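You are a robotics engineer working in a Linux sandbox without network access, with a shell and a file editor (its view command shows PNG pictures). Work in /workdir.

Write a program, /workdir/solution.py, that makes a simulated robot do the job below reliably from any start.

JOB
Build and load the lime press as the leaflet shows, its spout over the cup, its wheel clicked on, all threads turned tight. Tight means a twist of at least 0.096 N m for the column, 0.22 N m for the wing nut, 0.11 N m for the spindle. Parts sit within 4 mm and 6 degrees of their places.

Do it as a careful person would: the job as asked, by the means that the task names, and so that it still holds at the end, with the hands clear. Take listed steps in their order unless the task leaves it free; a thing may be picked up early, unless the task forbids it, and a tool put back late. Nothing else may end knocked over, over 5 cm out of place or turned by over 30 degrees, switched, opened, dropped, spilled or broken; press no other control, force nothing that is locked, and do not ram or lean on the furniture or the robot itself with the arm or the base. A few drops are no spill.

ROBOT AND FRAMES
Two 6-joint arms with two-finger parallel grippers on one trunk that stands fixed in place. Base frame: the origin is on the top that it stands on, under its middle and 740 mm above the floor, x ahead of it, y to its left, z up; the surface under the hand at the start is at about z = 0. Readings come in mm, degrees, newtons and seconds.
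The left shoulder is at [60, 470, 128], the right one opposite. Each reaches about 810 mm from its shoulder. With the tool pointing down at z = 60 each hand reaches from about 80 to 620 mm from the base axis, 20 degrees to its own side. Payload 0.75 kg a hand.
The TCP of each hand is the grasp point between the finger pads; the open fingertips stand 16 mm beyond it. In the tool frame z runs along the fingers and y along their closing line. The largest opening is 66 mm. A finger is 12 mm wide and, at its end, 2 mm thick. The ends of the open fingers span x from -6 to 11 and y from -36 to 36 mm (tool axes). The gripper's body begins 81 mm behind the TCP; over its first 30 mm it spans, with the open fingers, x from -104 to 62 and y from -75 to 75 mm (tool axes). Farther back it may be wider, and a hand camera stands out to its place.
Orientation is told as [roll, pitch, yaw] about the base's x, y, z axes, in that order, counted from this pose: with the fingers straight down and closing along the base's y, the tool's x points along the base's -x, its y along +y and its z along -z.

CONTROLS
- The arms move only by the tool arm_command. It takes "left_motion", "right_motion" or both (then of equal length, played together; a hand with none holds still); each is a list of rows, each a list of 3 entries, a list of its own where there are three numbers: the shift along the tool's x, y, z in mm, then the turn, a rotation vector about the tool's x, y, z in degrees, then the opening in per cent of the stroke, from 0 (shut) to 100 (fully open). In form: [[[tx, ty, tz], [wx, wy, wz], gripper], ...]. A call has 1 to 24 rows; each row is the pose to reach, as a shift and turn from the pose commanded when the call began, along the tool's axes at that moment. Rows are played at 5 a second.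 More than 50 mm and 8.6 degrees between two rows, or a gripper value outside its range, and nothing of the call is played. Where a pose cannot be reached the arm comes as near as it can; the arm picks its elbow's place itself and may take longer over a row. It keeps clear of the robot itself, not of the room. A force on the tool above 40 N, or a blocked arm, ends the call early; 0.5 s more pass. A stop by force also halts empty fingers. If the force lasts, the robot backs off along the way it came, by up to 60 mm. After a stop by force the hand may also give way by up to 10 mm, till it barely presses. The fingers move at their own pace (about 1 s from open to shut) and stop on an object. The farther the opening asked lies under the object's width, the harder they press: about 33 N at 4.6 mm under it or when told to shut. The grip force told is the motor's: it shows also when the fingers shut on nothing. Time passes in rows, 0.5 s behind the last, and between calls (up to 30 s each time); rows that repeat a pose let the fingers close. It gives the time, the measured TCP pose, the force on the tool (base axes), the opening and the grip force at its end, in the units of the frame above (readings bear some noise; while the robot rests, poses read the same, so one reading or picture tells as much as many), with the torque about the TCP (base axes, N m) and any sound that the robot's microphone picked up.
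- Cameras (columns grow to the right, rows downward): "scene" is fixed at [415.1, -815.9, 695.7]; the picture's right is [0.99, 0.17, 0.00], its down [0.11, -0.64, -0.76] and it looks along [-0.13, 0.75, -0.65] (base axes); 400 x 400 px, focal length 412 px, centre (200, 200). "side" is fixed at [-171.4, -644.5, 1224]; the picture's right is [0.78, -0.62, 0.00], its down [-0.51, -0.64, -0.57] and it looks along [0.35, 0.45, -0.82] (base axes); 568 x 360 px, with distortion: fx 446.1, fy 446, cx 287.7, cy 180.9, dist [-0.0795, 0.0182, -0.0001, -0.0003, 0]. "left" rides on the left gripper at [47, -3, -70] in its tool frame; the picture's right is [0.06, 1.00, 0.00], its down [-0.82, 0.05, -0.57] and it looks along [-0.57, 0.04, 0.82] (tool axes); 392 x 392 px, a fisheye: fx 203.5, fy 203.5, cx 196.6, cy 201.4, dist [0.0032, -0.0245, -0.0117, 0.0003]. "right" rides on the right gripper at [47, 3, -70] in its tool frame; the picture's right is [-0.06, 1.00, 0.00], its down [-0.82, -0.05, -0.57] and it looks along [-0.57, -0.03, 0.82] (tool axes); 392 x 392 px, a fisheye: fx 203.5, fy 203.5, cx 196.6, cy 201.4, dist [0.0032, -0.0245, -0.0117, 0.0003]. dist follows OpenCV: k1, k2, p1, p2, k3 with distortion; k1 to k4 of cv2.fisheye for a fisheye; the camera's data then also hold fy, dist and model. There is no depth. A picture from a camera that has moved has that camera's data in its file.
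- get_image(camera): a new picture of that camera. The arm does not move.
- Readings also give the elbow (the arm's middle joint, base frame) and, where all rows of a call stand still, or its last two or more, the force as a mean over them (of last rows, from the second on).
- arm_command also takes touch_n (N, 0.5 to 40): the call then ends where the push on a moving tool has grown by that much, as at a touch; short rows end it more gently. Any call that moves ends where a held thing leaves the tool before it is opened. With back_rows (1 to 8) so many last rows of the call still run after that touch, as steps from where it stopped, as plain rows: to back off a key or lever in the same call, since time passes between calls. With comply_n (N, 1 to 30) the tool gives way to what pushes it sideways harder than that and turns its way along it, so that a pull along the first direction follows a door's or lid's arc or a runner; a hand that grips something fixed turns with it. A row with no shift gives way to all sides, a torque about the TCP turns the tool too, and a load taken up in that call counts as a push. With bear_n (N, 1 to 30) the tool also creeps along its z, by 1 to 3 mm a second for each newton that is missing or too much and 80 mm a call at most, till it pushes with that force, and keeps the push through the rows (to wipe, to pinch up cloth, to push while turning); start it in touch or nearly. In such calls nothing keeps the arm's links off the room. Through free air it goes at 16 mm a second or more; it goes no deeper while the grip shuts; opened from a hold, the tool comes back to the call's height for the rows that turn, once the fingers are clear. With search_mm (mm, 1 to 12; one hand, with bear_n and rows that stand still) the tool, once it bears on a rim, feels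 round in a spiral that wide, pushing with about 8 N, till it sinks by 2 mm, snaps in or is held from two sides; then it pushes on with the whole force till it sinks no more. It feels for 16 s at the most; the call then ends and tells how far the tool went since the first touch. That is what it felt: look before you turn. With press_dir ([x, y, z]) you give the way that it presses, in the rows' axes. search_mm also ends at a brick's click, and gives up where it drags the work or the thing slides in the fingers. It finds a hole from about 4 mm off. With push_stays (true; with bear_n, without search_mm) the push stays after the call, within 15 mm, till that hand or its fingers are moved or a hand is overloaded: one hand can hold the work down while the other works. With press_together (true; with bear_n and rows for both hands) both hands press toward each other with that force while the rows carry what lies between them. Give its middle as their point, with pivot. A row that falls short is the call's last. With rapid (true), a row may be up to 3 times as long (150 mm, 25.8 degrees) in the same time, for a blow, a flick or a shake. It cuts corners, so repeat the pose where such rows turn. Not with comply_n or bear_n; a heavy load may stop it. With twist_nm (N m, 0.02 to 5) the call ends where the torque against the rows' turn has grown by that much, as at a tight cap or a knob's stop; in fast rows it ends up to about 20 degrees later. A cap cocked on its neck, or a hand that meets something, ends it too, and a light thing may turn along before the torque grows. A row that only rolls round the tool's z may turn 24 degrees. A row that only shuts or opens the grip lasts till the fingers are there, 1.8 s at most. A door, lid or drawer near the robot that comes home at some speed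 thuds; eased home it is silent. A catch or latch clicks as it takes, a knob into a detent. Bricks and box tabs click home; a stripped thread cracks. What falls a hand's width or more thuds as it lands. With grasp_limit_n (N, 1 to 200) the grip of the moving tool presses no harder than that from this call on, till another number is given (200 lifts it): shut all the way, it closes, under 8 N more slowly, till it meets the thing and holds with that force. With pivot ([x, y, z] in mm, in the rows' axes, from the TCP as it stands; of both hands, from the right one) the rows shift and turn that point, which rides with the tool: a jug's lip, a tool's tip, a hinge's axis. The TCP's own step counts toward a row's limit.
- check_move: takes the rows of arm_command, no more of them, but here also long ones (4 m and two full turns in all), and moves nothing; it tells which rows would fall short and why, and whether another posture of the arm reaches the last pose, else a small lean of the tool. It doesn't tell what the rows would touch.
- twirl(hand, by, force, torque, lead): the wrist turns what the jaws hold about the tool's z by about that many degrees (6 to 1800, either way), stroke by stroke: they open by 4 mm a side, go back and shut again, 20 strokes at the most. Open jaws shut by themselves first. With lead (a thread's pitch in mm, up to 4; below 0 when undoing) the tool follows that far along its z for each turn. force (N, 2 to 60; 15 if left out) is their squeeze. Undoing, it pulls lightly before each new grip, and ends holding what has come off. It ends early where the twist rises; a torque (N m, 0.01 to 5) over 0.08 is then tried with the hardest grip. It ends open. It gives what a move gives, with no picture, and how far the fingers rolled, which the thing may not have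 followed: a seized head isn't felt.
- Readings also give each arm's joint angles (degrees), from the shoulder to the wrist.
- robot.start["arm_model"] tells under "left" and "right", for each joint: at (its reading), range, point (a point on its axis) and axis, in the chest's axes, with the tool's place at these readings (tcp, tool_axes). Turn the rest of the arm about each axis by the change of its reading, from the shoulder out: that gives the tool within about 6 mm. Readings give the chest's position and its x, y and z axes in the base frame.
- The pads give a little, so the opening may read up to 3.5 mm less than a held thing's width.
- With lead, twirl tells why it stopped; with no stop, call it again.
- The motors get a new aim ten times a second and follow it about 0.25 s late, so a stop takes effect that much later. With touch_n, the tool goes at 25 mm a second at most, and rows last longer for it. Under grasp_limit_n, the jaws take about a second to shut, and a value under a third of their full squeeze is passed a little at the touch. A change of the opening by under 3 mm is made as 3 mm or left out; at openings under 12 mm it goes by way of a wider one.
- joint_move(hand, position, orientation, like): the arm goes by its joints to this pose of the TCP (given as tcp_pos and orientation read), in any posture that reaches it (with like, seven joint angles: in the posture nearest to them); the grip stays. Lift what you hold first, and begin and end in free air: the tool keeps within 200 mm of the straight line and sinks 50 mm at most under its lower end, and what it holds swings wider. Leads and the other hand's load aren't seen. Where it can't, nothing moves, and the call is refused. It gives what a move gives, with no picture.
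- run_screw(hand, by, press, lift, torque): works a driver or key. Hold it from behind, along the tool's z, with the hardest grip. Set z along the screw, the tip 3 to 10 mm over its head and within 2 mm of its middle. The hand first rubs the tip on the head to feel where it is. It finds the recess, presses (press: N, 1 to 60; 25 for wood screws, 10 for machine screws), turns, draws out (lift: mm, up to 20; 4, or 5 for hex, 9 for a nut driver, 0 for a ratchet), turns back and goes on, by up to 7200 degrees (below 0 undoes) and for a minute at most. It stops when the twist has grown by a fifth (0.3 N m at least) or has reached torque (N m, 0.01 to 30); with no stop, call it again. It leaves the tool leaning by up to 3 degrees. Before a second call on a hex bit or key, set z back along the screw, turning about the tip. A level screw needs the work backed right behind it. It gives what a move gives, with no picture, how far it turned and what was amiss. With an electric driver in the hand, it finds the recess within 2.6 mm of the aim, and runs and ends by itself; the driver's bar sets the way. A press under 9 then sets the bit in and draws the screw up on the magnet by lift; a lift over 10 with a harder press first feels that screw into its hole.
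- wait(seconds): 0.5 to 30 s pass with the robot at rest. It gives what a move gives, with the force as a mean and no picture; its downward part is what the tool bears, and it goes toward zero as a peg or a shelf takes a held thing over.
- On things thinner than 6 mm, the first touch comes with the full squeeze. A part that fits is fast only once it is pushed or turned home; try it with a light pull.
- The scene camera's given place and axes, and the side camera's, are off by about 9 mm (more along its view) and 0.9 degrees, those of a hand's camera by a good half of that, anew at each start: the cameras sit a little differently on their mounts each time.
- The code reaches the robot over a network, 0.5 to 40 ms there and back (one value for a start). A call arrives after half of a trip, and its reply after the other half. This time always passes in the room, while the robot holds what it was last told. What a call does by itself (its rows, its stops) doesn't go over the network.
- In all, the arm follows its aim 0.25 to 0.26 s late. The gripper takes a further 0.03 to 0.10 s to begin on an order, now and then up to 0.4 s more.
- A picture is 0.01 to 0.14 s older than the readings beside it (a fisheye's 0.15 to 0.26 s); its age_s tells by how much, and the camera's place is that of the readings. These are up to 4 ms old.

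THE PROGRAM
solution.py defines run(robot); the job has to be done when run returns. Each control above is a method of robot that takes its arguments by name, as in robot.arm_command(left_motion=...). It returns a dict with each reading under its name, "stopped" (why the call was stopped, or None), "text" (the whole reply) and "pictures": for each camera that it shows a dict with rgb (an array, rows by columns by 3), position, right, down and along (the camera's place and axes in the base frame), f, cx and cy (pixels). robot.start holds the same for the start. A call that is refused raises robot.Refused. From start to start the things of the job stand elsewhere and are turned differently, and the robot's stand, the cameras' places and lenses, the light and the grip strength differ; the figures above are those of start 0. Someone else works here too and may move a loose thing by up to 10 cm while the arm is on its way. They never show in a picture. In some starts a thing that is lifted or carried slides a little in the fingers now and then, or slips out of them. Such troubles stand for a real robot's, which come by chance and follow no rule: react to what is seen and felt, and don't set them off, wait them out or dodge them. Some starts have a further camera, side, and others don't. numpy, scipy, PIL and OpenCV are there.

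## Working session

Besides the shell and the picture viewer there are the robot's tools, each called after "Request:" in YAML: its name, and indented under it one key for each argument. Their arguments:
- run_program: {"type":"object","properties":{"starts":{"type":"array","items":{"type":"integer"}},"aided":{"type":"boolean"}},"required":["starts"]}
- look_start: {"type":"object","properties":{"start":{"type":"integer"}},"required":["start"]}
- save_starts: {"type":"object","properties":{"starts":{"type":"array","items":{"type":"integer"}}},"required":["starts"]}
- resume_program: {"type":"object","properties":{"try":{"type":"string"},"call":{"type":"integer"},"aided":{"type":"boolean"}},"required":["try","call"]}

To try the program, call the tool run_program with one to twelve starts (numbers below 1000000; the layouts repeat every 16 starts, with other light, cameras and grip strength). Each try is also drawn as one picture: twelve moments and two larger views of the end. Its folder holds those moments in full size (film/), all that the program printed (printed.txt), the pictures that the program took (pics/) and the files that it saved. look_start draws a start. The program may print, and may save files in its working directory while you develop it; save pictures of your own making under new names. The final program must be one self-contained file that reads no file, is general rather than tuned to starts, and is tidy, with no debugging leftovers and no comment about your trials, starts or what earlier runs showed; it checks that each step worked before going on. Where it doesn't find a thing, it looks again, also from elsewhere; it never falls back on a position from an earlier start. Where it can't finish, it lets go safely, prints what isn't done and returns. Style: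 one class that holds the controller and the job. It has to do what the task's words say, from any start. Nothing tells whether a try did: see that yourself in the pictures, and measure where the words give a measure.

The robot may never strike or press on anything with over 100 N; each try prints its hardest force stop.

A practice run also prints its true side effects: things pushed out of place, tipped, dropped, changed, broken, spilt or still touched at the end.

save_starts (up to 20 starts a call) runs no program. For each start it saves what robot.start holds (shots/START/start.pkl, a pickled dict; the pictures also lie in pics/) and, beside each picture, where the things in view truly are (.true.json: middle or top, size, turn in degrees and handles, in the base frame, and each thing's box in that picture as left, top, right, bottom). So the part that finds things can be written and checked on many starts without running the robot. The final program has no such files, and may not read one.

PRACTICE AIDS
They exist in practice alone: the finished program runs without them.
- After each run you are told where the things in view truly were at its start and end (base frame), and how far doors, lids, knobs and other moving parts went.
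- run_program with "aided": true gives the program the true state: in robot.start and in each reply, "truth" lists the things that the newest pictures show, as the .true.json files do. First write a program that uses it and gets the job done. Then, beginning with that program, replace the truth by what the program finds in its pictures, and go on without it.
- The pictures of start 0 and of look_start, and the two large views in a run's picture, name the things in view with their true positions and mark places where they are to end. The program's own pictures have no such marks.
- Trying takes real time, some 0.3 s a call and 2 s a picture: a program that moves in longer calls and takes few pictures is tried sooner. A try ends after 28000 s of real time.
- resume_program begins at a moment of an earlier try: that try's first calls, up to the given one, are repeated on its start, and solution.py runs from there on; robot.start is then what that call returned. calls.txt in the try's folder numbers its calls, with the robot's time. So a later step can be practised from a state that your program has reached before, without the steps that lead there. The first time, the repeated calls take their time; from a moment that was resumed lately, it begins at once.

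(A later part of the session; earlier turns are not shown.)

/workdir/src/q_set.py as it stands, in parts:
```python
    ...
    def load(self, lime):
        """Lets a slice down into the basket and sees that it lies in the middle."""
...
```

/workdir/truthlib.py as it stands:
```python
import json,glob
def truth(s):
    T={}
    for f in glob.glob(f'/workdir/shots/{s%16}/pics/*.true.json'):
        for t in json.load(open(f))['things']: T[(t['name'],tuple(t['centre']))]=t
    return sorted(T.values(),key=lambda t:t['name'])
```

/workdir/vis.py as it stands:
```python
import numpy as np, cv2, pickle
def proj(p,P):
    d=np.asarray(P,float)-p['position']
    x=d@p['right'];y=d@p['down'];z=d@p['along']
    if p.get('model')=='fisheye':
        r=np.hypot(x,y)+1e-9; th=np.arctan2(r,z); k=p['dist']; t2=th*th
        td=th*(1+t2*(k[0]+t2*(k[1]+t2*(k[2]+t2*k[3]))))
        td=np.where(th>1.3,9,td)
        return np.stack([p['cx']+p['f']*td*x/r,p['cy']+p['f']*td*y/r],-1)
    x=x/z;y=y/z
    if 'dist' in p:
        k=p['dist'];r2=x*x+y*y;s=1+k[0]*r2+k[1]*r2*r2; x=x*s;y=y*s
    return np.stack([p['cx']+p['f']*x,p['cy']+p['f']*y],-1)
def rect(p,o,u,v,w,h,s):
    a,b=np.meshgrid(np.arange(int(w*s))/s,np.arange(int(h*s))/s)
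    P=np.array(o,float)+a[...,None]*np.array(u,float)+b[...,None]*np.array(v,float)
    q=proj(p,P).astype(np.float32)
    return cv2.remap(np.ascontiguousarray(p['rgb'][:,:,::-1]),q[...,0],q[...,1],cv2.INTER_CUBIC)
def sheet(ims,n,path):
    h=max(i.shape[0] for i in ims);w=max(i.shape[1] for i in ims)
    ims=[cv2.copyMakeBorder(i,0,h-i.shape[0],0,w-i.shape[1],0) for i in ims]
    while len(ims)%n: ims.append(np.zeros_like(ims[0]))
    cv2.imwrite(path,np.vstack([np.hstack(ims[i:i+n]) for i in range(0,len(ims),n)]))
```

```bash
cd /workdir && cat src/r_turn.py src/s_job.py src/x_dbg.py src/z_run.py
```

```text
    # ------------------------------------------------------------ turning threads

    def over(self, arm, point, depth, roll):
        """The most upright tool pose that has a point between the pads, with the wrist at this roll."""
        azimuth = heading(point - arm.shoulder)
        for lean in np.arange(0, 40, 0.5):
            axes = tool_axes(azimuth, lean)
            tool = pose(point - axes[:, 2] * (PAD[2] - depth), axes)
            if norm(tool[:3, 3] - HAND_LENGTH * tool[:3, 2] - arm.shoulder) < 599:
                break
        return tool @ pose(rotation=turn(Z * roll))

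    def twist(self, arm):
        """The torque that the wrist exerts clockwise."""
        return -float(self.read_pose(arm.name)[:3, 2] @ self.reply[arm.name + "_moment"])

    def wrist(self, arm):
        return self.read_joints(arm)[5]

    def roll(self, arm, by, pace=23.0, **options):
        """Rolls the wrist; gives how far it has gone."""
        start = self.wrist(arm)
        steps = np.linspace(0, by, int(abs(by) / pace) + 2)[1:]
        self.send(arm, [pose(rotation=turn(Z * step)) for step in steps], **options)
        return self.wrist(arm) - start

    def to_go(self, part):
        """How far a threaded part has still to go down."""
        return (part.seat - part.site.at)[2, 3]

    def round_thread(self, arm, part, roll, rise=0.0):
        """The tool pose with the fingers round a threaded part, or that far above."""
        thread = THREADS[part.kind]
        depth = min(thread.depth, self.to_go(part) + thread.height - 2.5)
        return self.over(arm, part.frame[:3, 3] + Z * (thread.height + rise), depth, roll) @ pose(-X * thread.shift)

    def stroke(self, arm, part):
        """The wrist's roll at the start of a stroke, and the stroke's length.

        A nut is held between its wings. A leaning hand keeps its pads nearly upright until the thread has taken well.
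        """
        if part.kind == "nut":
            start = wrap(heading(part.frame[:3, 3] - arm.shoulder) - heading(part.frame[:3, 0]) + 60, 180) - 60
            return start, min(180.0, 160 - start)
        turns = (part.site.release - self.to_go(part)) / THREADS[part.kind].pitch
        lean = angle(self.round_thread(arm, part, 0)[:3, 2], -Z)
        half = np.degrees(np.arcsin(min(1.0, (4 + 7 * turns) / max(lean, 1.0))))
        return -half, 2 * half

    def wrist_friction(self, arm):
        """The torque that it takes to roll the empty hand."""
        self.roll(arm, -20)
        readings = []
        for _ in range(4):
            self.roll(arm, 5)
            readings.append(self.twist(arm))
        return float(np.clip(np.median(readings), 0.02, 0.2))

    def fasten(self, part):
        """Sets a threaded part on its thread and turns it down until it is tight."""
        if not self.turns_up(part) and part.seat is None:
            self.set_in(part)
        thread, arm = THREADS[part.kind], self.nearest_arm(part.frame[:3, 3])
        start, clear = self.stroke(arm, part)[0], part.shape.height - thread.height + thread.depth + 10
        self.face(arm, part.site, lambda: self.round_thread(arm, part, start, clear))
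        self.grip(arm, thread.opening, grasp_limit_n=thread.squeeze)
        friction = self.wrist_friction(arm)
        self.slide(arm, self.round_thread(arm, part, start, clear / 2), 8)
        DEBUG and print("  wind", part.kind, arm.name, "lean %.1f" % angle(self.tool(arm)[:3, 2], -Z), "start %.0f friction %.2f" % (start, friction))
        try:
            self.wind(arm, part, friction)
        finally:
            self.grip(arm, thread.opening, grasp_limit_n=200)
            self.slide(arm, moved(self.tool(arm), Z * clear), 12)
            self.grip(arm, OPEN)

    def wind(self, arm, part, friction):
        """Turns a part down its thread, stroke by stroke, and tightens it at the end."""
        thread, site, overdue = THREADS[part.kind], part.site, 0.0
        for count in range(32):
            start, length = self.stroke(arm, part)
            self.regrip(arm, part, start, thread.squeeze, look=count % 2 == 0)
            near_end = self.to_go(part) < 0.2 * site.release
            gone = self.turn_down(arm, part, length, pace=12.0 if near_end else 23.0, twist_nm=thread.notice)
            overdue += gone * (self.to_go(part) < 0.01)
            DEBUG and print("  stroke %d gone %.0f left %.1f M %.2f w %.1f" % (count, gone, self.to_go(part), self.twist(arm), self.width(arm)), difference(self.tool(arm), self.round_thread(arm, part, self.wrist(arm)))[:3], near_truth(self, part))
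            if (self.reply["stopped"] or overdue > 300) and self.tighten(arm, part, friction):
                if self.to_go(part) < 0.2 * site.release or self.tighten(arm, part, friction, anew=True):
                    return self.seat(part, moved(part.frame, -Z * self.to_go(part)))
            if overdue > 1100:
                break
        part.seat, part.fallen = None, True
        raise Trouble(f"the {part.kind} does not get tight")

    def holds(self, arm, part):
        """Whether the opening tells that the fingers are on the round body of a threaded part."""
        low, high = THREADS[part.kind].held
        return low < self.width(arm) < high

    def regrip(self, arm, part, roll, squeeze, look=False):
        """Opens the fingers, rolls them back, centres them anew round a threaded part and shuts them on it."""
        thread = THREADS[part.kind]
        for attempt, along in enumerate((0, 0, 2.5, -2.5)):
            if self.width(arm) < thread.opening - 3:
                self.grip(arm, thread.opening)
            if abs(roll - self.wrist(arm)) > 4:
                self.roll(arm, roll - self.wrist(arm))
            if (look or attempt) and not any(self.sight_site(arm, part.site)):
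                raise Trouble("the press has been moved")
            goal = self.round_thread(arm, part, roll) @ pose(-X * along)
            error = difference(self.tool(arm), goal)
            if norm(error[:2]) > 1.0 or abs(error[2]) > 2.0:
                self.settle(arm, goal)
            self.grip(arm, thread.width - 4.7, grasp_limit_n=squeeze)
            if self.holds(arm, part):
                return
            DEBUG and print("  missed", self.width(arm), difference(self.tool(arm), goal)[:3])
        part.seat, part.fallen = None, True
        raise Trouble(f"the {part.kind} is not on its thread")

    def turn_down(self, arm, part, by, **options):
        """Turns a held part on its thread and notes how far it has come; gives the turn."""
        gone = self.roll(arm, by, **options)
        drop = min(THREADS[part.kind].pitch * gone / 360, self.to_go(part))
        self.seat(part, pose(part.frame[:3, 3] - Z * drop, turn(Z * heading(self.tool(arm)[:3, 0]))))
        return gone

    def tighten(self, arm, part, friction, anew=False):
        """Turns on in small steps with the full squeeze; tells whether the thread holds the wanted torque.

        The fingers slip on a round part before its thread can come to harm; a nut is turned by its wings.
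        """
        winged, tight, torques = part.kind == "nut", THREADS[part.kind].tight, []
        if anew or not winged or self.wrist(arm) > 45 or not self.holds(arm, part):
            self.regrip(arm, part, self.stroke(arm, part)[0] if winged else -25.0, 200, look=anew)
        self.grip(arm, THREADS[part.kind].width - 8, grasp_limit_n=200)
        while self.holds(arm, part) and self.wrist(arm) < 160 and len(torques) < (28 if winged else 10):
            self.turn_down(arm, part, 4 if winged else 5)
            torques.append(self.twist(arm) - friction)
            if torques[-1] > tight if winged else len(torques) > 4 and np.median(torques[-4:]) > tight:
                DEBUG and print("  tight", np.array(torques).round(2).tolist(), "w", self.width(arm), near_truth(self, part))
                return self.holds(arm, part)
            if len(torques) > 5 and max(torques[-5:]) < 0.07:
                break
        DEBUG and print("  not tight", np.array(torques).round(2).tolist(), "w", self.width(arm), near_truth(self, part))
        return False

    # ------------------------------------------------------------ the wheel

    def click_on(self, wheel):
        """Sets the wheel on the spindle's peg and presses on it with the fingertips until it clicks."""
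        if not self.turns_up(wheel) and wheel.seat is None:
            self.clicked = False
            self.set_in(wheel)

        def top():
            return place(self.goal(wheel), Z * (wheel.shape.height + wheel.site.release))

        arm = self.nearest_arm(top())
        if not self.clicked:
            self.face(arm, wheel.site, lambda: self.over(arm, top() + Z * 22, 0, 0))
            self.grip(arm, 0, grasp_limit_n=200)
            self.settle(arm, self.over(arm, top() + Z * 3, 0, 0), 1.2)
            for force in (8, 14, 20, 25, 30, 30):
                self.send(arm, [np.eye(4)] * 6, bear_n=force, press_dir=(-self.tool(arm)[2, :3]).tolist())
                off = place(self.tool(arm), Z * PAD[2]) - top()
                DEBUG and print("  press", force, off, self.reply[arm.name + "_ft_force"], self.clicked)
                if self.clicked or norm(off[:2]) > 12 or off[2] < -10:
                    break
            self.slide(arm, moved(self.tool(arm), Z * 12), 6)
            self.slide(arm, self.over(arm, top() + Z * 30, 0, 0), 10)
            self.grip(arm, OPEN)
        if not self.inspect(wheel, self.two_views(wheel)) or not self.clicked:
            raise Trouble("the wheel has not clicked on")

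    # ------------------------------------------------------------ the job

    def steps(self):
        """Gives each part its site, and the leaflet's steps in their order, each as what is done and with which part."""
        parts = {kind: [part for part in self.parts if part.kind == kind] for kind in SHAPES}
        (cup,), (pan,), (disc,), (basket,), (plunger,), (bar,), (spindle,), (wheel,) = (parts[kind] for kind in (
            "cup", "pan", "disc", "basket", "plunger", "crossbar", "spindle", "wheel"))
        sides, threaded = (STUD_SPAN, -STUD_SPAN), (8, 6, 6, 12, 0)
        steps = [
            (self.stack, cup, site([RING_AT, 0, PLATE_TOP], 7.3, play=2, slack=(3.8, 3.5, 3.5, 5, 0))),
            (self.stack, pan, site([PRESS_AT, 0, 52], 8, 1.6, yaw=180, play=1.5)),
            (self.stack, disc, site([PRESS_AT, 0, 63.2], 8, 1.3, on=pan, play=4)),
            (self.stack, basket, site([PRESS_AT, 0, 63.2], 8, on=disc, play=6)),
            *((self.load, lime, site([PRESS_AT, 0, 125.2 - drop], drop, release=drop, on=basket, play=9, slack=(10, 14, 7, 25, 0)))
              for lime, drop in zip(parts["lime"], (54, 42))),
            (self.stack, plunger, site([PRESS_AT, 0, 96.2], 29, release=1, on=basket, play=8)),
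            *((self.fasten, column, site([PRESS_AT, side, PLATE_TOP], 16, release=5, slack=threaded))
              for column, side in zip(parts["column"], sides)),
            (self.stack, bar, site([PRESS_AT, 0, 156.5], 28.5, 1.0, yaw=90, slack=(5, 4.5, 4.5, 4, 0))),
            *((self.stack, washer, site([PRESS_AT, side, 168.5], 16.5, 1.3, release=5.5, high=True, slack=(5, 9, 7, 25, 0)))
              for washer, side in zip(parts["washer"], sides)),
            *((self.fasten, nut, site([PRESS_AT, side, 171], 14, 1.5, release=7.5, high=True, slack=threaded))
              for nut, side in zip(parts["nut"], sides)),
            (self.fasten, spindle, site([PRESS_AT, 0, 152], 22.5, 2.0, release=20, sink=1.1, high=True, slack=threaded)),
            (self.click_on, wheel, site([PRESS_AT, 0, 218], 12, 1.3, release=2, push=18, high=True, slack=(5, 7, 7, 8, 0))),
        ]
        for _, part, part.site in steps:
            part.attempt = 0
        return [(self.move_off, part) for part in parts["nut"] + [spindle]] + [step[:2] for step in steps]

    def move_off(self, part):
        """Lays a small part that lies close to the base farther off, while the press is not yet in the way."""
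        def close():
            return distance_to([(self.base(), [PLATE])], place(part.frame, part.shape.middle)[None]) < 59

        if part.attempt < 3 and part.frame is not None and close():
            views = self.locate(part)
            if close():
                self.lay_anew(part, views, 80)

    def carry_out(self, action, part):
        """Does one step; after trouble it clears the hand and tries again."""
        searches = 0
        for part.attempt in range(7):
            try:
                return action(part)
            except (Trouble, self.robot.Refused) as trouble:
                print(f"{trouble}.")
                with contextlib.suppress(Trouble, self.robot.Refused):
                    self.recover(put_back=part.attempt % 2 or action == self.move_off)
                searches += isinstance(trouble, Missing)
                if searches > 1:
                    break
        raise Trouble(f"the {part.kind} cannot be fitted")

    def recover(self, put_back):
        """Raises the working hand; an empty one is opened, a load may be put back to be taken anew."""
        arm = self.busy
        if arm is None:
            return
        if not arm.load:
            self.grip(arm, min(OPEN, self.width(arm) + 10), grasp_limit_n=200)
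        tool = self.tool(arm)
        ways = [moved(tool, Z * 25), tool @ pose(-Z * 25), moved(tool, Z * 15 + unit(arm.shoulder - tool[:3, 3]) * 15)]
        obstacles, carried = self.obstacles([arm.load]), self.carried_points(arm)
        best = max(ways, key=lambda way: self.room_at(arm, way, obstacles, carried))
        if reach_to_spare(arm.shoulder, best) > 0:
            self.slide(arm, best, 8)
        if not arm.load:
            self.grip(arm, OPEN)
        elif put_back:
            arm.load.failures.append((arm, arm.grip))
            self.put_down(arm, arm.load.source)

    def withdraw(self):
        """Puts down what is still held and takes the hands away from the press."""
        for _ in range(3):
            with contextlib.suppress(Trouble, self.robot.Refused):
                if self.busy and self.busy.load:
                    self.put_down(self.busy, self.busy.load.source)
                if self.busy:
                    self.park(self.busy)
                return
            with contextlib.suppress(Trouble, self.robot.Refused):
                self.recover(put_back=False)

    def prepare(self):
        """Finds the base and the parts, and calibrates both hands at the base."""
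        self.take_stock(self.calibrate())
        for arm in self.arms.values():
            for roll, lean in ((0, 25), (50, 5), (-50, 5)):
                with contextlib.suppress(Trouble):
                    self.view_base(arm, roll, lean, 170, 120)
        self.started = True

    def build(self):
        steps = None
        try:
            self.prepare()
            steps = self.steps()
            while steps:
                self.carry_out(*steps[0])
                steps.pop(0)
            print("The press is built and loaded.")
        except (Trouble, self.robot.Refused) as trouble:
            print(f"Stopped: {trouble}. Not fitted:", ", ".join(part.kind for action, part in steps if action != self.move_off) if steps else "all parts")
        finally:
            self.withdraw()


import pickle,time,traceback,base64,zlib,sys
np.set_printoptions(precision=1,suppress=True,linewidth=200)
T0=time.time(); LOG=[]; TRUTH={}; STATES={}; RESUME=[]
class Spy:
    def __init__(s,robot):
        s.r=robot; s.start=robot.start; s.n=0; s.note(robot.start); s.last=robot.start
    def note(s,r):
        if r.get('truth'):
            T=r['truth']; T=T['things'] if isinstance(T,dict) else T
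            for n in {t['name'] for t in T}:
                new=[t for t in T if t['name']==n]
                if len(new)>=len(TRUTH.get(n,[])): TRUTH[n]=new
                else: TRUTH[n]=new+sorted(TRUTH[n],key=lambda o:-min(norm(np.subtract(o['centre'],t['centre'])) for t in new))[:len(TRUTH[n])-len(new)]
    def __getattr__(s,k):
        f=getattr(s.r,k)
        if k=='Refused': return f
        def g(**a):
            r=f(**a); s.n+=1; s.note(r); s.last=r
            if r.get('stopped') or 'out of reach' in r.get('text','') or any(w in r.get('text','').lower() for w in('sound','click','snap','thud','crack','heard')): print('  [%d %.0fs]'%(s.n,r.get('time',0)),' / '.join(l.replace('; the commanded pose is now the measured one','') for l in r['text'].split('\n') if l and not l.startswith(('left_','right_','chest','time')) and 'joints allow' not in l)[:200])
            return r
        return g
_look=LimePress.look
def look(c,arm,tag=None):
    v=_look(c,arm); v.tag=tag or sys._getframe(1).f_code.co_name; v.n=c.robot.n; v.t=c.reply['time']; v.truth=c.robot.last.get('truth'); v.hold=None if arm.hold is None else arm.hold.copy(); v.load=arm.load and arm.load.kind
    v.errors=c.errors.copy(); v.parts=[(p.kind,None if p.frame is None else p.frame.copy()) for p in c.parts]; LOG.append(v)
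    if len(LOG)>24: LOG[-24]=slim(LOG[-24])
    return v
LimePress.look=look
def slim(v):
    d=dict(vars(v)); d['arm']=Data(**{k:x for k,x in vars(v.arm).items() if k not in('load',)})
    for k in ('image','blocked','cues'): d.pop(k,0)
    return Data(**d)
def mark(c,name=''):
    d={k:x for k,x in vars(c).items() if k not in('robot','reply')}
    STATES[c.robot.n]=zlib.compress(pickle.dumps(d)); pickle.dump(STATES,open('states.pkl','wb')); print('== mark',c.robot.n,'t=%.0f wall=%.0f'%(c.reply['time'],time.time()-T0),name)
def save(c):
    pickle.dump(Data(views=[slim(v) for v in LOG],errors=c.errors,doubt=c.doubt,base_guess=c.base_guess,parts=[(p.kind,p.frame) for p in c.parts]),open('log.pkl','wb'))
    pickle.dump(STATES,open('states.pkl','wb'))
def say(c): print(' / '.join(l for l in c.reply['text'].split('\n') if l and not l.startswith(('left_','right_','chest','time'))))
def tr(name): return [(t['centre'],t['yaw'],t['tilt']) for n in TRUTH if name in n for t in TRUTH[n]]
def rel(name):
    if 'red press base' not in TRUTH: return []
    b=TRUTH['red press base'][0]; R=turn(Z*(b['yaw']+90)).T
    return [((R@(np.array(t['centre'])-[*b['centre'][:2],0])).round(1).tolist(),t['yaw'],t['tilt']) for n in TRUTH if name in n for t in TRUTH[n]]
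def P(c,kind,i=0): return [p for p in c.parts if p.kind==kind][i]
def near_truth(c,part):
    m=place(inverse(c.base())@part.frame,part.shape.middle)
    return min(rel(part.kind),key=lambda x:norm(x[0]-m),default='')
def run(robot):
    if RESUME and robot.start.get('time',1)>0:
        if 'right_tcp_pos' not in robot.start: robot.start=robot.wait(seconds=0.5)
        STATE=min(RESUME,key=lambda r:abs(r[0]-robot.start['time']))[1:]
        c=LimePress.__new__(LimePress); c.robot=Spy(robot); c.robot.n=STATE[0]; c.reply=robot.start; vars(c).update(pickle.loads(zlib.decompress(base64.b64decode(STATE[1]))))
        for p in c.parts: p.shape=SHAPES.get(p.kind,p.shape); [setattr(p,k,getattr(p,k,x)) for k,x in dict(fallen=False,failures=[],attempt=0,hints=None,site=None,source=None).items()]
        c.drift=getattr(c,'drift',np.eye(4))
        for k,b in c.boards.items(): b.shape=TRAY if k=='tray' else BOARD
        if 'right_tcp_pos' not in c.reply: c.reply=robot.wait(seconds=0.5)
    else: c=LimePress(Spy(robot))
    try: experiment(c)
    except Exception: traceback.print_exc(file=sys.stdout)
    finally: save(c)


def run(robot):
    LimePress(robot).build()
```

```bash
cd /workdir && grep -H -i -B1 -A3 "slipped\|left the tool" runs/0{2,3}*_start*/printed.txt | cut -c1-230 | head -90; ls runs | tail -22 | tr '\n' ' '; cat show.py t26.py off.py dev.py | head -90
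```

```text
runs/021_start4/printed.txt-  grasp [-0.2 -0.  -0.9 -0.1 -0.1  0.2] w 49.1 f 32.6 [1.6, -0.2, 1.8]
runs/021_start4/printed.txt:  [176 236s] left joints allow a turn about the tool's z of: [170.0, -170.0] / heard: thud / stopped in row 8 (left hand): the held thing left the tool; the commanded pose is now the measured one
runs/021_start4/printed.txt-  base False [0. 0. 0.]
runs/021_start4/printed.txt:TROUBLE the disc has slipped out of the fingers
runs/021_start4/printed.txt-  measure disc [394.5 322.3  14.5] [0.0, 0.0, 1.0] support 0.94 colour 0.92
runs/021_start4/printed.txt-  plan disc left lean 0 w 50.6 cost 9 116
runs/021_start4/printed.txt-  last look 0.95 0.99 [ 0.   0.1  0.2 -0.1  0.1 -0.3] [ 0.   0.1  0.1  0.1 -0.1 -0. ]
--
runs/026_start5/printed.txt-  stroke 5 w 28.5 pull [-1.2  0.5 -0.3] gone 179 total 1018 M 0.05 w 27.9 [-3.3 -0.9 -0.6] [-2.4, 1.4, 0.0] ([22.0, 0.0, 196.0], -82.0, 0)
runs/026_start5/printed.txt:  [1104 1493s] stopped in row 4 (left hand): the held thing left the tool
runs/026_start5/printed.txt-  stroke 6 w 21.1 pull [-3.5  2.7 -1.5] gone 77 total 1095 M -0.03 w 11.5 [-1.4  0.1  3.1] [-0.3, 0.6, 0.9] ([22.0, 0.0, 195.0], -135.0, 0)
runs/026_start5/printed.txt-  tighten 0.8:0.06 0.7:0.05 0.8:0.06 0.5:0.08 0.6:0.04 0.7:0.09 1.0:0.10 0.6:0.13 0.6:0.11 0.7:0.11 w 11.2
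runs/026_start5/printed.txt-  stroke 7 w 12.4 pull [-1.5  2.2  5.7] gone 180 total 1275 M 0.06 w 12.1 [-3.   1.1  5.4] [0.6, -2.8, 2.8] ([22.0, 0.0, 192.0], 5.0, 0)
--
runs/030_start1/printed.txt-  grasp [ 0.2 -0.4 -0.5  0.1 -0.2 -0. ] w 37.4 f 32.2 [1.9, -1.2, 6.1]
runs/030_start1/printed.txt:  [880 1182s] stops so far: 2, the hardest at 42 N / stopped in row 10 (right hand): the held thing left the tool
runs/030_start1/printed.txt:the nut has slipped out of the fingers.
runs/030_start1/printed.txt-  measure nut [ 544.3 -429.4   10.9] [-0.0, 0.0, 1.0] support 0.83 colour 0.96
runs/030_start1/printed.txt-  plan nut right lean 0 w 39 cost 0
runs/030_start1/printed.txt-  last look 0.82 0.79 [ 0.1 -0.1  0.1 -0.1 -0.1  0.1] [ 0.2 -0.   0.   0.   0.   0.1]
--
runs/030_start10/printed.txt-  grasp [-0.2  2.   2.4  0.4 -0.1  0.5] w 38.2 f 32.6 [1.4, 2.2, 0.1]
runs/030_start10/printed.txt:  [767 1001s] stopped in row 3 (right hand): the held thing left the tool
runs/030_start10/printed.txt:the nut has slipped out of the fingers.
runs/030_start10/printed.txt-  measure nut [ 393.3 -220.2    5.7] [-0.0, 0.01, 1.0] support 0.34 colour 0.00
runs/030_start10/printed.txt-  measure nut [ 375.3 -191.4   18.4] [-0.03, -0.31, 0.95] support 0.19 colour 0.00
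runs/030_start10/printed.txt-  measure nut [ 487.1 -412.1   29.7] [-0.02, 0.27, 0.96] support 0.46 colour 0.03
--
runs/030_start14/printed.txt-  grasp [ 1.   0.5  0.7  0.3 -0.3 -0.1] w 37.0 f 32.9 [2.3, 0.7, 18.7]
runs/030_start14/printed.txt:  [1057 1349s] stopped in row 3 (right hand): the held thing left the tool
runs/030_start14/printed.txt:the nut has slipped out of the fingers.
runs/030_start14/printed.txt-  measure nut [ 157.2 -313.4    8.4] [-0.4, -0.88, -0.26] support 0.51 colour 0.94
runs/030_start14/printed.txt-no hand can take the nut.
runs/030_start14/printed.txt-  measure nut [ 157.6 -313.2    7.4] [-0.36, -0.86, -0.35] support 0.58 colour 0.98
--
runs/031_start10/printed.txt-  stroke 10 gone 180 left 0.7 M 0.03 w 14.8 [-1.5 -0.3 -0.1] ([23.0, 70.0, 182.0], -52.0, 0)
runs/031_start10/printed.txt:  [906 1217s] stopped in row 1 (right hand): the held thing left the tool
runs/031_start10/printed.txt-  missed 11.4 [-2.2  2.1  9.7]
runs/031_start10/printed.txt-  stroke 11 gone 180 left 0.0 M 0.11 w 14.6 [-1.  -0.5  4.2] ([23.0, 70.0, 182.0], 128.0, 0)
runs/031_start10/printed.txt-  [923 1242s] stopped in row 5 (right hand): the torque grew by the amount asked
--
runs/031_start13/printed.txt-  grasp [ 0.1  0.6 -2.1  0.1 -0.3 -0.3] w 37.2 f 32.7 [-0.1, 0.0, 7.6]
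runs/031_start13/printed.txt:  [1048 1121s] heard: thud / stopped in row 23 (right hand): the held thing left the tool
runs/031_start13/printed.txt:the nut has slipped out of the fingers.
runs/031_start13/printed.txt-  measure nut [ 262.6 -108.     9.4] [-1.0, -0.04, 0.01] support 0.75 colour 0.91
runs/031_start13/printed.txt-  measure nut [ 262.1 -107.5   10.1] [-1.0, -0.04, 0.01] support 0.71 colour 0.90
runs/031_start13/printed.txt-  plan nut right lean 15 w 9.6 cost 14
--
runs/031_start14/printed.txt-  poke [1.3 0.7] at [-0.2  2.4 16.7] reached 13.1 of 14.0 [-1.8, 2.9, 11.6]
runs/031_start14/printed.txt:  [1228 1608s] stopped in row 3 (right hand): the held thing left the tool
runs/031_start14/printed.txt:the nut has slipped out of the fingers.
runs/031_start14/printed.txt-  measure nut [376.6  -8.4 188.9] [-0.0, -0.0, 1.0] support 0.62 colour 0.73
runs/031_start14/printed.txt-  inspect nut 0.63 0.67 [-0.7  1.3] [ 1.5 -0.   0.   0.   0. ]
runs/031_start14/printed.txt-  wind nut right lean 7.7 start -134 friction 0.03
--
runs/031_start4/printed.txt-  grasp [-0.2 -0.   1.6  0.2 -0.2  0.1] w 9.8 f 33.7 [-0.6, -0.7, 6.1]
runs/031_start4/printed.txt:  [1024 1281s] stopped in row 5 (right hand): the held thing left the tool
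runs/031_start4/printed.txt:the nut has slipped out of the fingers.
runs/031_start4/printed.txt-  measure nut [ 189.1 -297.3   12.1] [0.0, -0.0, 1.0] support 0.71 colour 0.96
runs/031_start4/printed.txt-  measure nut [ 189.  -297.2   12. ] [-0.0, -0.0, 1.0] support 0.74 colour 0.96
runs/031_start4/printed.txt-  plan nut right lean 46 w 39 cost 27
--
runs/031_start6/printed.txt-  grasp [-0.   0.4 -1.6 -0.  -0.  -0.2] w 37.0 f 30.1 [-0.2, 1.0, 5.3]
runs/031_start6/printed.txt:  [1006 1178s] stopped in row 3 (right hand): the held thing left the tool
runs/031_start6/printed.txt:the nut has slipped out of the fingers.
runs/031_start6/printed.txt-  measure nut [ 423.7 -395.2    6.8] [0.83, -0.56, -0.05] support 0.39 colour 0.76
runs/031_start6/printed.txt-  measure nut [ 426.7 -391.     7.6] [0.53, -0.85, 0.02] support 0.73 colour 0.98
runs/031_start6/printed.txt-  measure nut [ 426.9 -391.     7.4] [0.51, -0.86, 0.02] support 0.72 colour 0.98
--
runs/031_start7/printed.txt-  grasp [-0.3  0.2 -0.3 -0.1 -0.  -0.1] w 43.1 f 8.7 [0.3, -1.1, -0.7]
runs/031_start7/printed.txt:  [85 122s] stopped in row 6 (left hand): the held thing left the tool
runs/031_start7/printed.txt:the cup has slipped out of the fingers.
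runs/031_start7/printed.txt-  measure cup [246.2 382.8  22.9] [-0.37, -0.07, 0.93] support 0.26 colour 0.79
runs/031_start7/printed.txt-  measure cup [247.7 382.9  22.9] [0.0, -0.0, 1.0] support 0.23 colour 0.80
runs/031_start7/printed.txt-  measure cup [246.  383.1  23.3] [-0.36, -0.08, 0.93] support 0.26 colour 0.78
029_start10 029_start14 029_start3 029_start4 030_start0 030_start1 030_start10 030_start12 030_start14 030_start3 030_start4 030_start5 031_start0 031_start10 031_start11 031_start13 031_start14 031_start2 031_start3 031_start4 031_start6 031_start7 from dev import *
def overlay(L,v,kinds=None,half=100,k=2,centre=None,frames=()):
    base=nudged(L.base_guess,np.r_[v.errors[24:26],0,0,0,v.errors[26]]); eye=v.camera[:3,3]
    tool=v.camera@inverse(v.mount); A=[];B=[]
    for kind,f in list(v.parts)+list(frames):
        if f is not None and kind!=v.load and (kinds is None or kind in kinds): A.append(project(v,place(f,outline(SHAPES[kind],place(inverse(f),eye),0.02)[:,0])))
    if v.load: f=tool@v.hold; B.append(project(v,place(f,outline(SHAPES[v.load],place(inverse(f),eye),0.02)[:,0])))
    C=project(v,place(base,base_edges(place(inverse(base),eye))[::2,0]))
    pts=[np.vstack(A or [[[-99,-99]]]),np.vstack(B or [[[-99,-99]]]),C]
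    return draw(v.rgb,pts,np.array(centre or (196,170)),half,k)
if __name__=='__main__':
    L=load(sys.argv[1]); a=[x for x in sys.argv[2:] if '=' not in x]; o=dict(x.split('=') for x in sys.argv[2:] if '=' in x)
    if not a: print(' | '.join('%d %s %s %s n%d'%(i,v.arm.name[0],v.tag,v.load or '',v.n) for i,v in enumerate(L.views) if v.tag not in('survey','view_base'))); sys.exit()
    half=int(o.get('half',100)); k=int(o.get('k',2))
    ims=[overlay(L,L.views[int(i)],o['kinds'].split(',') if 'kinds' in o else None,half,k,eval(o.get('c','None'))) for i in a]
    n=int(o.get('cols',3)); ims+=[0*ims[0]]*(-len(ims)%n if len(ims)>n else 0)
    cv2.imwrite('v/s.png',np.vstack([np.hstack(ims[i:i+n]) for i in range(0,len(ims),n)]))
from off import *
import zlib
def state(run,n):
    d=pickle.loads(zlib.decompress(pickle.load(open(f'runs/{run}/states.pkl','rb'))[n]))
    c=LimePress.__new__(LimePress); vars(c).update(d); c.reply={'left_grip_width':66,'right_grip_width':66}
    for p in c.parts: p.shape=SHAPES[p.kind]
    for k,b in c.boards.items(): b.shape=TRAY if k=='tray' else BOARD
    return c
if __name__=='__main__':
    L=load('029_start1'); c=state('029_start1',653); T=c.boards['tray'].frame; print(T[:3,3],heading(T[:3,0]))
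    V=L.views[97:100]; f=[f for k,f in L.views[99].parts if k=='nut'][0]
    r=fit_part(TRAY,T,V,(3,3,0.3,0.1,0.1,1),(10,6,3,2)); print(r.support,r.count,difference(r.frame,T))
    ims=[]
    for v in V:
        o=lambda fr,S:project(v,place(fr,outline(S,place(inverse(fr),v.camera[:3,3]),0.02)[:,0]))
        ims.append(draw(v.rgb,[o(f,SHAPES['nut']),o(T,TRAY),o(r.frame,TRAY)],half=90,k=2))
    cv2.imwrite('v/s.png',np.hstack(ims))
from dev import *
for f in sorted(glob.glob('/workdir/src/[m-w]_*.py'))[:1]: exec(compile(''.join(open(g).read() for g in sorted(glob.glob('/workdir/src/[m-w]_*.py'))),'cls','exec'))
KIND={'slice':'lime'}
def kind_of(t): k=t['name'].split()[-1]; return KIND.get(k,k)
def ctl(L,n=14):
    c=LimePress.__new__(LimePress); c.arms={v.arm.name:v.arm for v in L.views}; c.errors=L.errors; c.doubt=L.doubt; c.base_guess=L.base_guess; c.boards={}; c.parts=[]
    for h in HANDS:
        V=[v for v in L.views if v.arm.name==h]; w=white_of(V[:4]); [setattr(v.arm,"white",w) for v in V]
    return c
import pickle,glob,sys,time
for f in sorted(glob.glob('/workdir/src/[a-l]_*.py')): exec(compile(open(f).read(),f,'exec'))
from vis import sheet
np.set_printoptions(precision=2,suppress=True,linewidth=200)
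SH={'left':np.array([60.,470,128]),'right':np.array([60.,-470,128])}
def rd(d,h):
    r,p,y=d[h+'_orientation']; return pose(d[h+'_tcp_pos'],turn(Z*y)@turn(Y*p)@turn(X*r)@DOWN)
def lens_of(p): return Data(f=p['f'],centre=np.array([p['cx'],p['cy']]),dist=p['dist'])
def cam_of(p):
    u,_,v=np.linalg.svd(np.array([p['right'],p['down'],p['along']]).T); return pose(p['position'],u@v)
def hand_of(p,d): return min(HANDS,key=lambda h:norm(p['position']-np.array(d[h+'_tcp_pos'])))
def draw(rgb,pts,c=None,half=60,k=4,gamma=.8):
    c=np.round(np.median(pts[0],0) if c is None else c).astype(int); c=np.clip(c,half,392-half)
    a=(255*(rgb[c[1]-half:c[1]+half,c[0]-half:c[0]+half,::-1]/255.)**gamma).astype(np.uint8); a=cv2.resize(a,None,fx=k,fy=k,interpolation=cv2.INTER_CUBIC)
    for P,col in zip(pts,[(0,255,0),(255,0,255),(255,255,0),(0,0,255)]):
        for u in (P-c+half+.5)*k:
            if np.all(np.isfinite(u)) and np.abs(u).max()<1e4: cv2.circle(a,(int(u[0]*8-4),int(u[1]*8-4)),7,col,-1,cv2.LINE_AA,3)
    return a
from truthlib import truth
def load(path):
    L=pickle.load(open(f'/workdir/runs/{path}/log.pkl','rb'))
    for v in L.views:
        v.image=colour_image(v.rgb); v.blocked=grown(gripper_mask(v.lens,v.mount,v.width,v.rgb.shape[:2]),3)
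    L.base=nudged(L.base_guess,np.r_[L.errors[24:26],0,0,0,L.errors[26]])
    return L
def up(v,g=.8): return np.ascontiguousarray((255*(v.rgb[::-1,::-1,::-1]/255.)**g).astype(np.uint8))
```

```bash
cd /workdir && ls runs/031_start7 runs/031_start7/film | head -40; head -c 1500 runs/031_start7/printed.txt; sed -n 60,100p runs/031_start7/calls.txt | cut -c1-200; python3 - <<'E'
import json,glob
f=sorted(glob.glob('shots/0/pics/*scene*.true.json'))[0]
T=json.load(open(f)); T=T['things'] if isinstance(T,dict) else T
for t in T: print({k:v for k,v in t.items() if k!='box'})
E
```

```text
runs/031_start7:
calls.txt
film
film.png
log.pkl
pics
printed.txt
solution.py
states.pkl

runs/031_start7/film:
00_0s.png
01_22s.png
02_46s.png
03_96s.png
04_121s.png
05_153s.png
06_206s.png
07_258s.png
08_321s.png
09_396s.png
10_495s.png
11_607s.png
== mark 64 t=97 wall=147 
  measure cup [229.3 334.8  18.8] [-0.0, -0.0, 1.0] support 0.70 colour 0.84
  plan cup left lean 10 w 43.8 cost 8
  last look 0.73 0.76 [ 0.4  0.2  0.4  0.2 -0.5  0.1] [0.2 0.3 0.4 0.2 0.  0.1]
  grasp [-0.3  0.2 -0.3 -0.1 -0.  -0.1] w 43.1 f 8.7 [0.3, -1.1, -0.7]
  [85 122s] stopped in row 6 (left hand): the held thing left the tool
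the cup has slipped out of the fingers.
  measure cup [246.2 382.8  22.9] [-0.37, -0.07, 0.93] support 0.26 colour 0.79
  measure cup [247.7 382.9  22.9] [0.0, -0.0, 1.0] support 0.23 colour 0.80
  measure cup [246.  383.1  23.3] [-0.36, -0.08, 0.93] support 0.26 colour 0.78
  measure cup [247.2 382.5  22.6] [-0.3, -0.09, 0.95] support 0.26 colour 0.81
  measure cup [248.2 379.9  19.3] [-0.3, -0.06, 0.95] support 0.28 colour 0.82
  measure cup [248.  383.1  22.9] [-0.03, -0.16, 0.99] support 0.25 colour 0.80
  measure cup [247.8 383.2  22.9] [0.25, -0.15, 0.96] support 0.27 colour 0.81
  measure cup [247.9 383.1  22.9] [0.25, -0.15, 0.96] support 0.26 colour 0.80
  measure cup [251.8 424.6  35.3] [0.05, -0.35, 0.94] support 0.16 colour 0.16
  measure cup [245.3 379.   24.2] [-0.22, 0.19, 0.96] support 0.28 colour 0.80
  measure cup [242.6 387.1  34.9] [-0.27, -0.17, 0.95] support 0.17 colour 0.65
  measure cup [244.5 378.2  26. ] [-0.23, 0.27, 0.93] support 0.27 colour 0.79
  measure cup [243.9 378.2  25.8] [-0.32, 0.27, 0.91] support 0.28 colour 0.77
  measure cup [245.3 380.1  23.1] [-0.24, 0.26, 0.94] support 0.25 co60 93.2 s wait
61 93.3 s get_image
62 95.7 s arm_command
63 96.7 s wait
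64 96.8 s get_image
65 99.9 s arm_command
66 101.8 s arm_command
67 102.9 s wait
68 102.9 s get_image
69 105.4 s arm_command
70 106.4 s wait
71 106.4 s get_image
72 107.3 s check_move
73 107.3 s check_move
74 107.4 s check_move
75 110.0 s arm_command
76 111.0 s wait
77 111.0 s get_image
78 112.6 s arm_command
79 113.8 s arm_command
80 115.1 s arm_command
81 116.3 s arm_command
82 117.4 s arm_command
83 119.4 s arm_command
84 120.7 s arm_command
85 122.5 s arm_command
86 123.5 s arm_command
87 125.2 s arm_command
88 126.4 s arm_command
89 128.8 s arm_command
90 129.8 s wait
91 129.8 s get_image
92 131.5 s arm_command
93 132.5 s wait
94 132.5 s get_image
95 135.7 s arm_command
96 136.7 s wait
97 136.8 s get_image
98 139.5 s arm_command
99 140.5 s wait
100 140.6 s get_image
{'name': 'red press base', 'centre': [306.0, -30.0, 30.0], 'size': [200.0, 155.0, 60.0], 'yaw': -90.0, 'tilt': 0, 'foot_top_z': [0.0, 60.0]}
{'name': 'blue juice cup', 'centre': [201.0, 385.0, 18.0], 'size': [44.0, 44.0, 36.0], 'yaw': -132.0, 'tilt': 0, 'foot_top_z': [0.0, 36.0]}
{'name': 'juice pan', 'centre': [424.0, 347.0, 21.0], 'size': [84.0, 102.0, 27.0], 'yaw': -123.0, 'tilt': 16, 'foot_top_z': [-5.0, 47.0]}
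{'name': 'black drain disc', 'centre': [278.0, 328.0, 14.0], 'size': [51.0, 51.0, 8.0], 'yaw': -166.0, 'tilt': 0, 'foot_top_z': [10.0, 18.0]}
{'name': 'steel basket', 'centre': [445.0, 132.0, 41.0], 'size': [59.0, 59.0, 62.0], 'yaw': 180.0, 'tilt': 0, 'foot_top_z': [10.0, 72.0]}
{'name': 'lime slice', 'centre': [122.0, 271.0, 6.0], 'size': [46.0, 46.0, 12.0], 'yaw': -13.0, 'tilt': 0, 'foot_top_z': [0.0, 12.0]}
{'name': 'lime slice', 'centre': [226.0, 148.0, 16.0], 'size': [46.0, 46.0, 12.0], 'yaw': 130.0, 'tilt': 0, 'foot_top_z': [10.0, 22.0]}
{'name': 'wooden plunger', 'centre': [313.0, 165.0, 38.0], 'size': [51.0, 51.0, 56.0], 'yaw': -90.0, 'tilt': 0, 'foot_top_z': [10.0, 66.0]}
{'name': 'red crossbar', 'centre': [349.0, -286.0, 31.0], 'size': [176.0, 30.0, 18.0], 'yaw': -89.0, 'tilt': 0, 'foot_top_z': [22.0, 40.0]}
{'name': 'washer', 'centre': [282.0, -199.0, 22.0], 'size': [22.0, 22.0, 3.0], 'yaw': -89.0, 'tilt': 0, 'foot_top_z': [20.0, 23.0]}
{'name': 'washer', 'centre': [222.0, -200.0, 22.0], 'size': [22.0, 22.0, 3.0], 'yaw': -89.0, 'tilt': 0, 'foot_top_z': [20.0, 23.0]}
{'name': 'column', 'centre': [418.0, -201.0, 94.0], 'size': [19.0, 19.0, 167.0], 'yaw': -89.0, 'tilt': 0, 'foot_top_z': [10.0, 177.0]}
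{'name': 'wing nut', 'centre': [387.0, -327.0, 18.0], 'size': [39.0, 16.0, 21.0], 'yaw': 55.0, 'tilt': 90, 'foot_top_z': [5.0, 31.0]}
{'name': 'column', 'centre': [418.0, -260.0, 94.0], 'size': [19.0, 19.0, 167.0], 'yaw': -89.0, 'tilt': 0, 'foot_top_z': [10.0, 177.0]}
{'name': 'wing nut', 'centre': [192.0, -387.0, 18.0], 'size': [39.0, 16.0, 21.0], 'yaw': -53.0, 'tilt': 90, 'foot_top_z': [5.0, 31.0]}
{'name': 'spindle', 'centre': [544.0, -387.0, 12.0], 'size': [28.0, 28.0, 78.0], 'yaw': -58.0, 'tilt': 81, 'foot_top_z': [-13.0, 37.0]}
```

```bash
cd /workdir && grep -n -A22 "mark 619" runs/031_start2/printed.txt | cut -c1-200; python3 show.py 031_start2 | tr '|' '\n' | sed -n 76,90p | tr '\n' '|'; python3 show.py 031_start2 93 94 95 96 97 98 kinds=washer half=90 k=2 cols=3
```

```text
121:== mark 619 t=832 wall=905 washer
122-  measure washer [ 283.2 -201.    23.1] [0.0, 0.0, 1.0] support 0.73 colour 0.77
123-  plan washer right lean 0 w 22 cost 6
124-  last look 0.74 0.88 [-0.1 -0.3  0.2  0.1  0.3 -0. ] [ 0.  -0.5 -0.7  0.1  0.   0. ]
125-  grasp [ 0.1  0.4  0.6  0.3 -0.2 -0. ] w 20.8 f 27.3 [-1.5, -2.5, 0.1]
126-  hold 0.68 69 [-2.4 -0.1  2.6 -0.   2.5 -0. ]
127-  poke [0. 0.] at [ 0.   0.4 20.9] reached 13.1 of 16.5 [0.5, 0.6, 9.6]
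128-  inspect washer 0.23 0.40 [6.4 4.1] [ 7.6 -8.3  8.3  2.5  0. ]
129-the washer does not sit in its place.
130-  measure washer [ 330.4 -102.8  167.6] [-0.0, 0.0, 1.0] support 0.35 colour 0.41
131-  measure washer [246.3  55.   17.4] [0.0, -0.0, 1.0] support 0.33 colour 0.51
132-  measure washer [246.9  56.5  14.1] [0.19, -0.18, 0.97] support 0.48 colour 0.50
133-  measure washer [236.8  60.    8.8] [0.02, -0.22, 0.98] support 0.82 colour 0.00
134-  measure washer [231.9 -66.2   9.9] [-0.0, -0.0, 1.0] support 0.32 colour 0.00
135-  measure washer [236.1 -72.8   3.8] [0.0, 0.0, 1.0] support 0.73 colour 0.00
136-  measure washer [237.9 -62.4  17.8] [0.25, -0.04, 0.97] support 0.28 colour 0.00
137-  measure washer [183.7 569.   21. ] [-0.18, 0.21, 0.96] support 0.17 colour 0.08
138-  measure washer [507.5 572.9  10.3] [-0.16, 0.21, 0.97] support 0.15 colour 0.05
139-  measure washer [359.1 581.2  20.4] [0.19, 0.19, 0.96] support 0.14 colour 0.92
140-  measure washer [390.3 576.9  25.8] [0.02, 0.28, 0.96] support 0.27 colour 0.71
141-  measure washer [531.5 573.   11.5] [0.01, 0.25, 0.97] support 0.19 colour 0.05
142-  measure washer [393.2 584.6  17.5] [0.0, -0.0, 1.0] support 0.16 colour 0.94
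143-  measure washer [594.8 580.6  25.4] [-0.07, 0.03, 1.0] support 0.20 colour 0.37
 95 r grasp  n628 | 96 r sight_site washer n636 | 97 r two_views  n648 | 98 r look_at  n651 | 101 r look_at  n663 | 102 r look_at  n666 | 103 l look_at  n670 | 104 l look_at  n673 | 105 r look_at  n677 | 106 r look_at  n680 | 107 r look_at  n683 | 108 r look_at  n686 | 109 r look_at  n689 | 110 r look_at  n692 | 111 r look_at  n695 |
```

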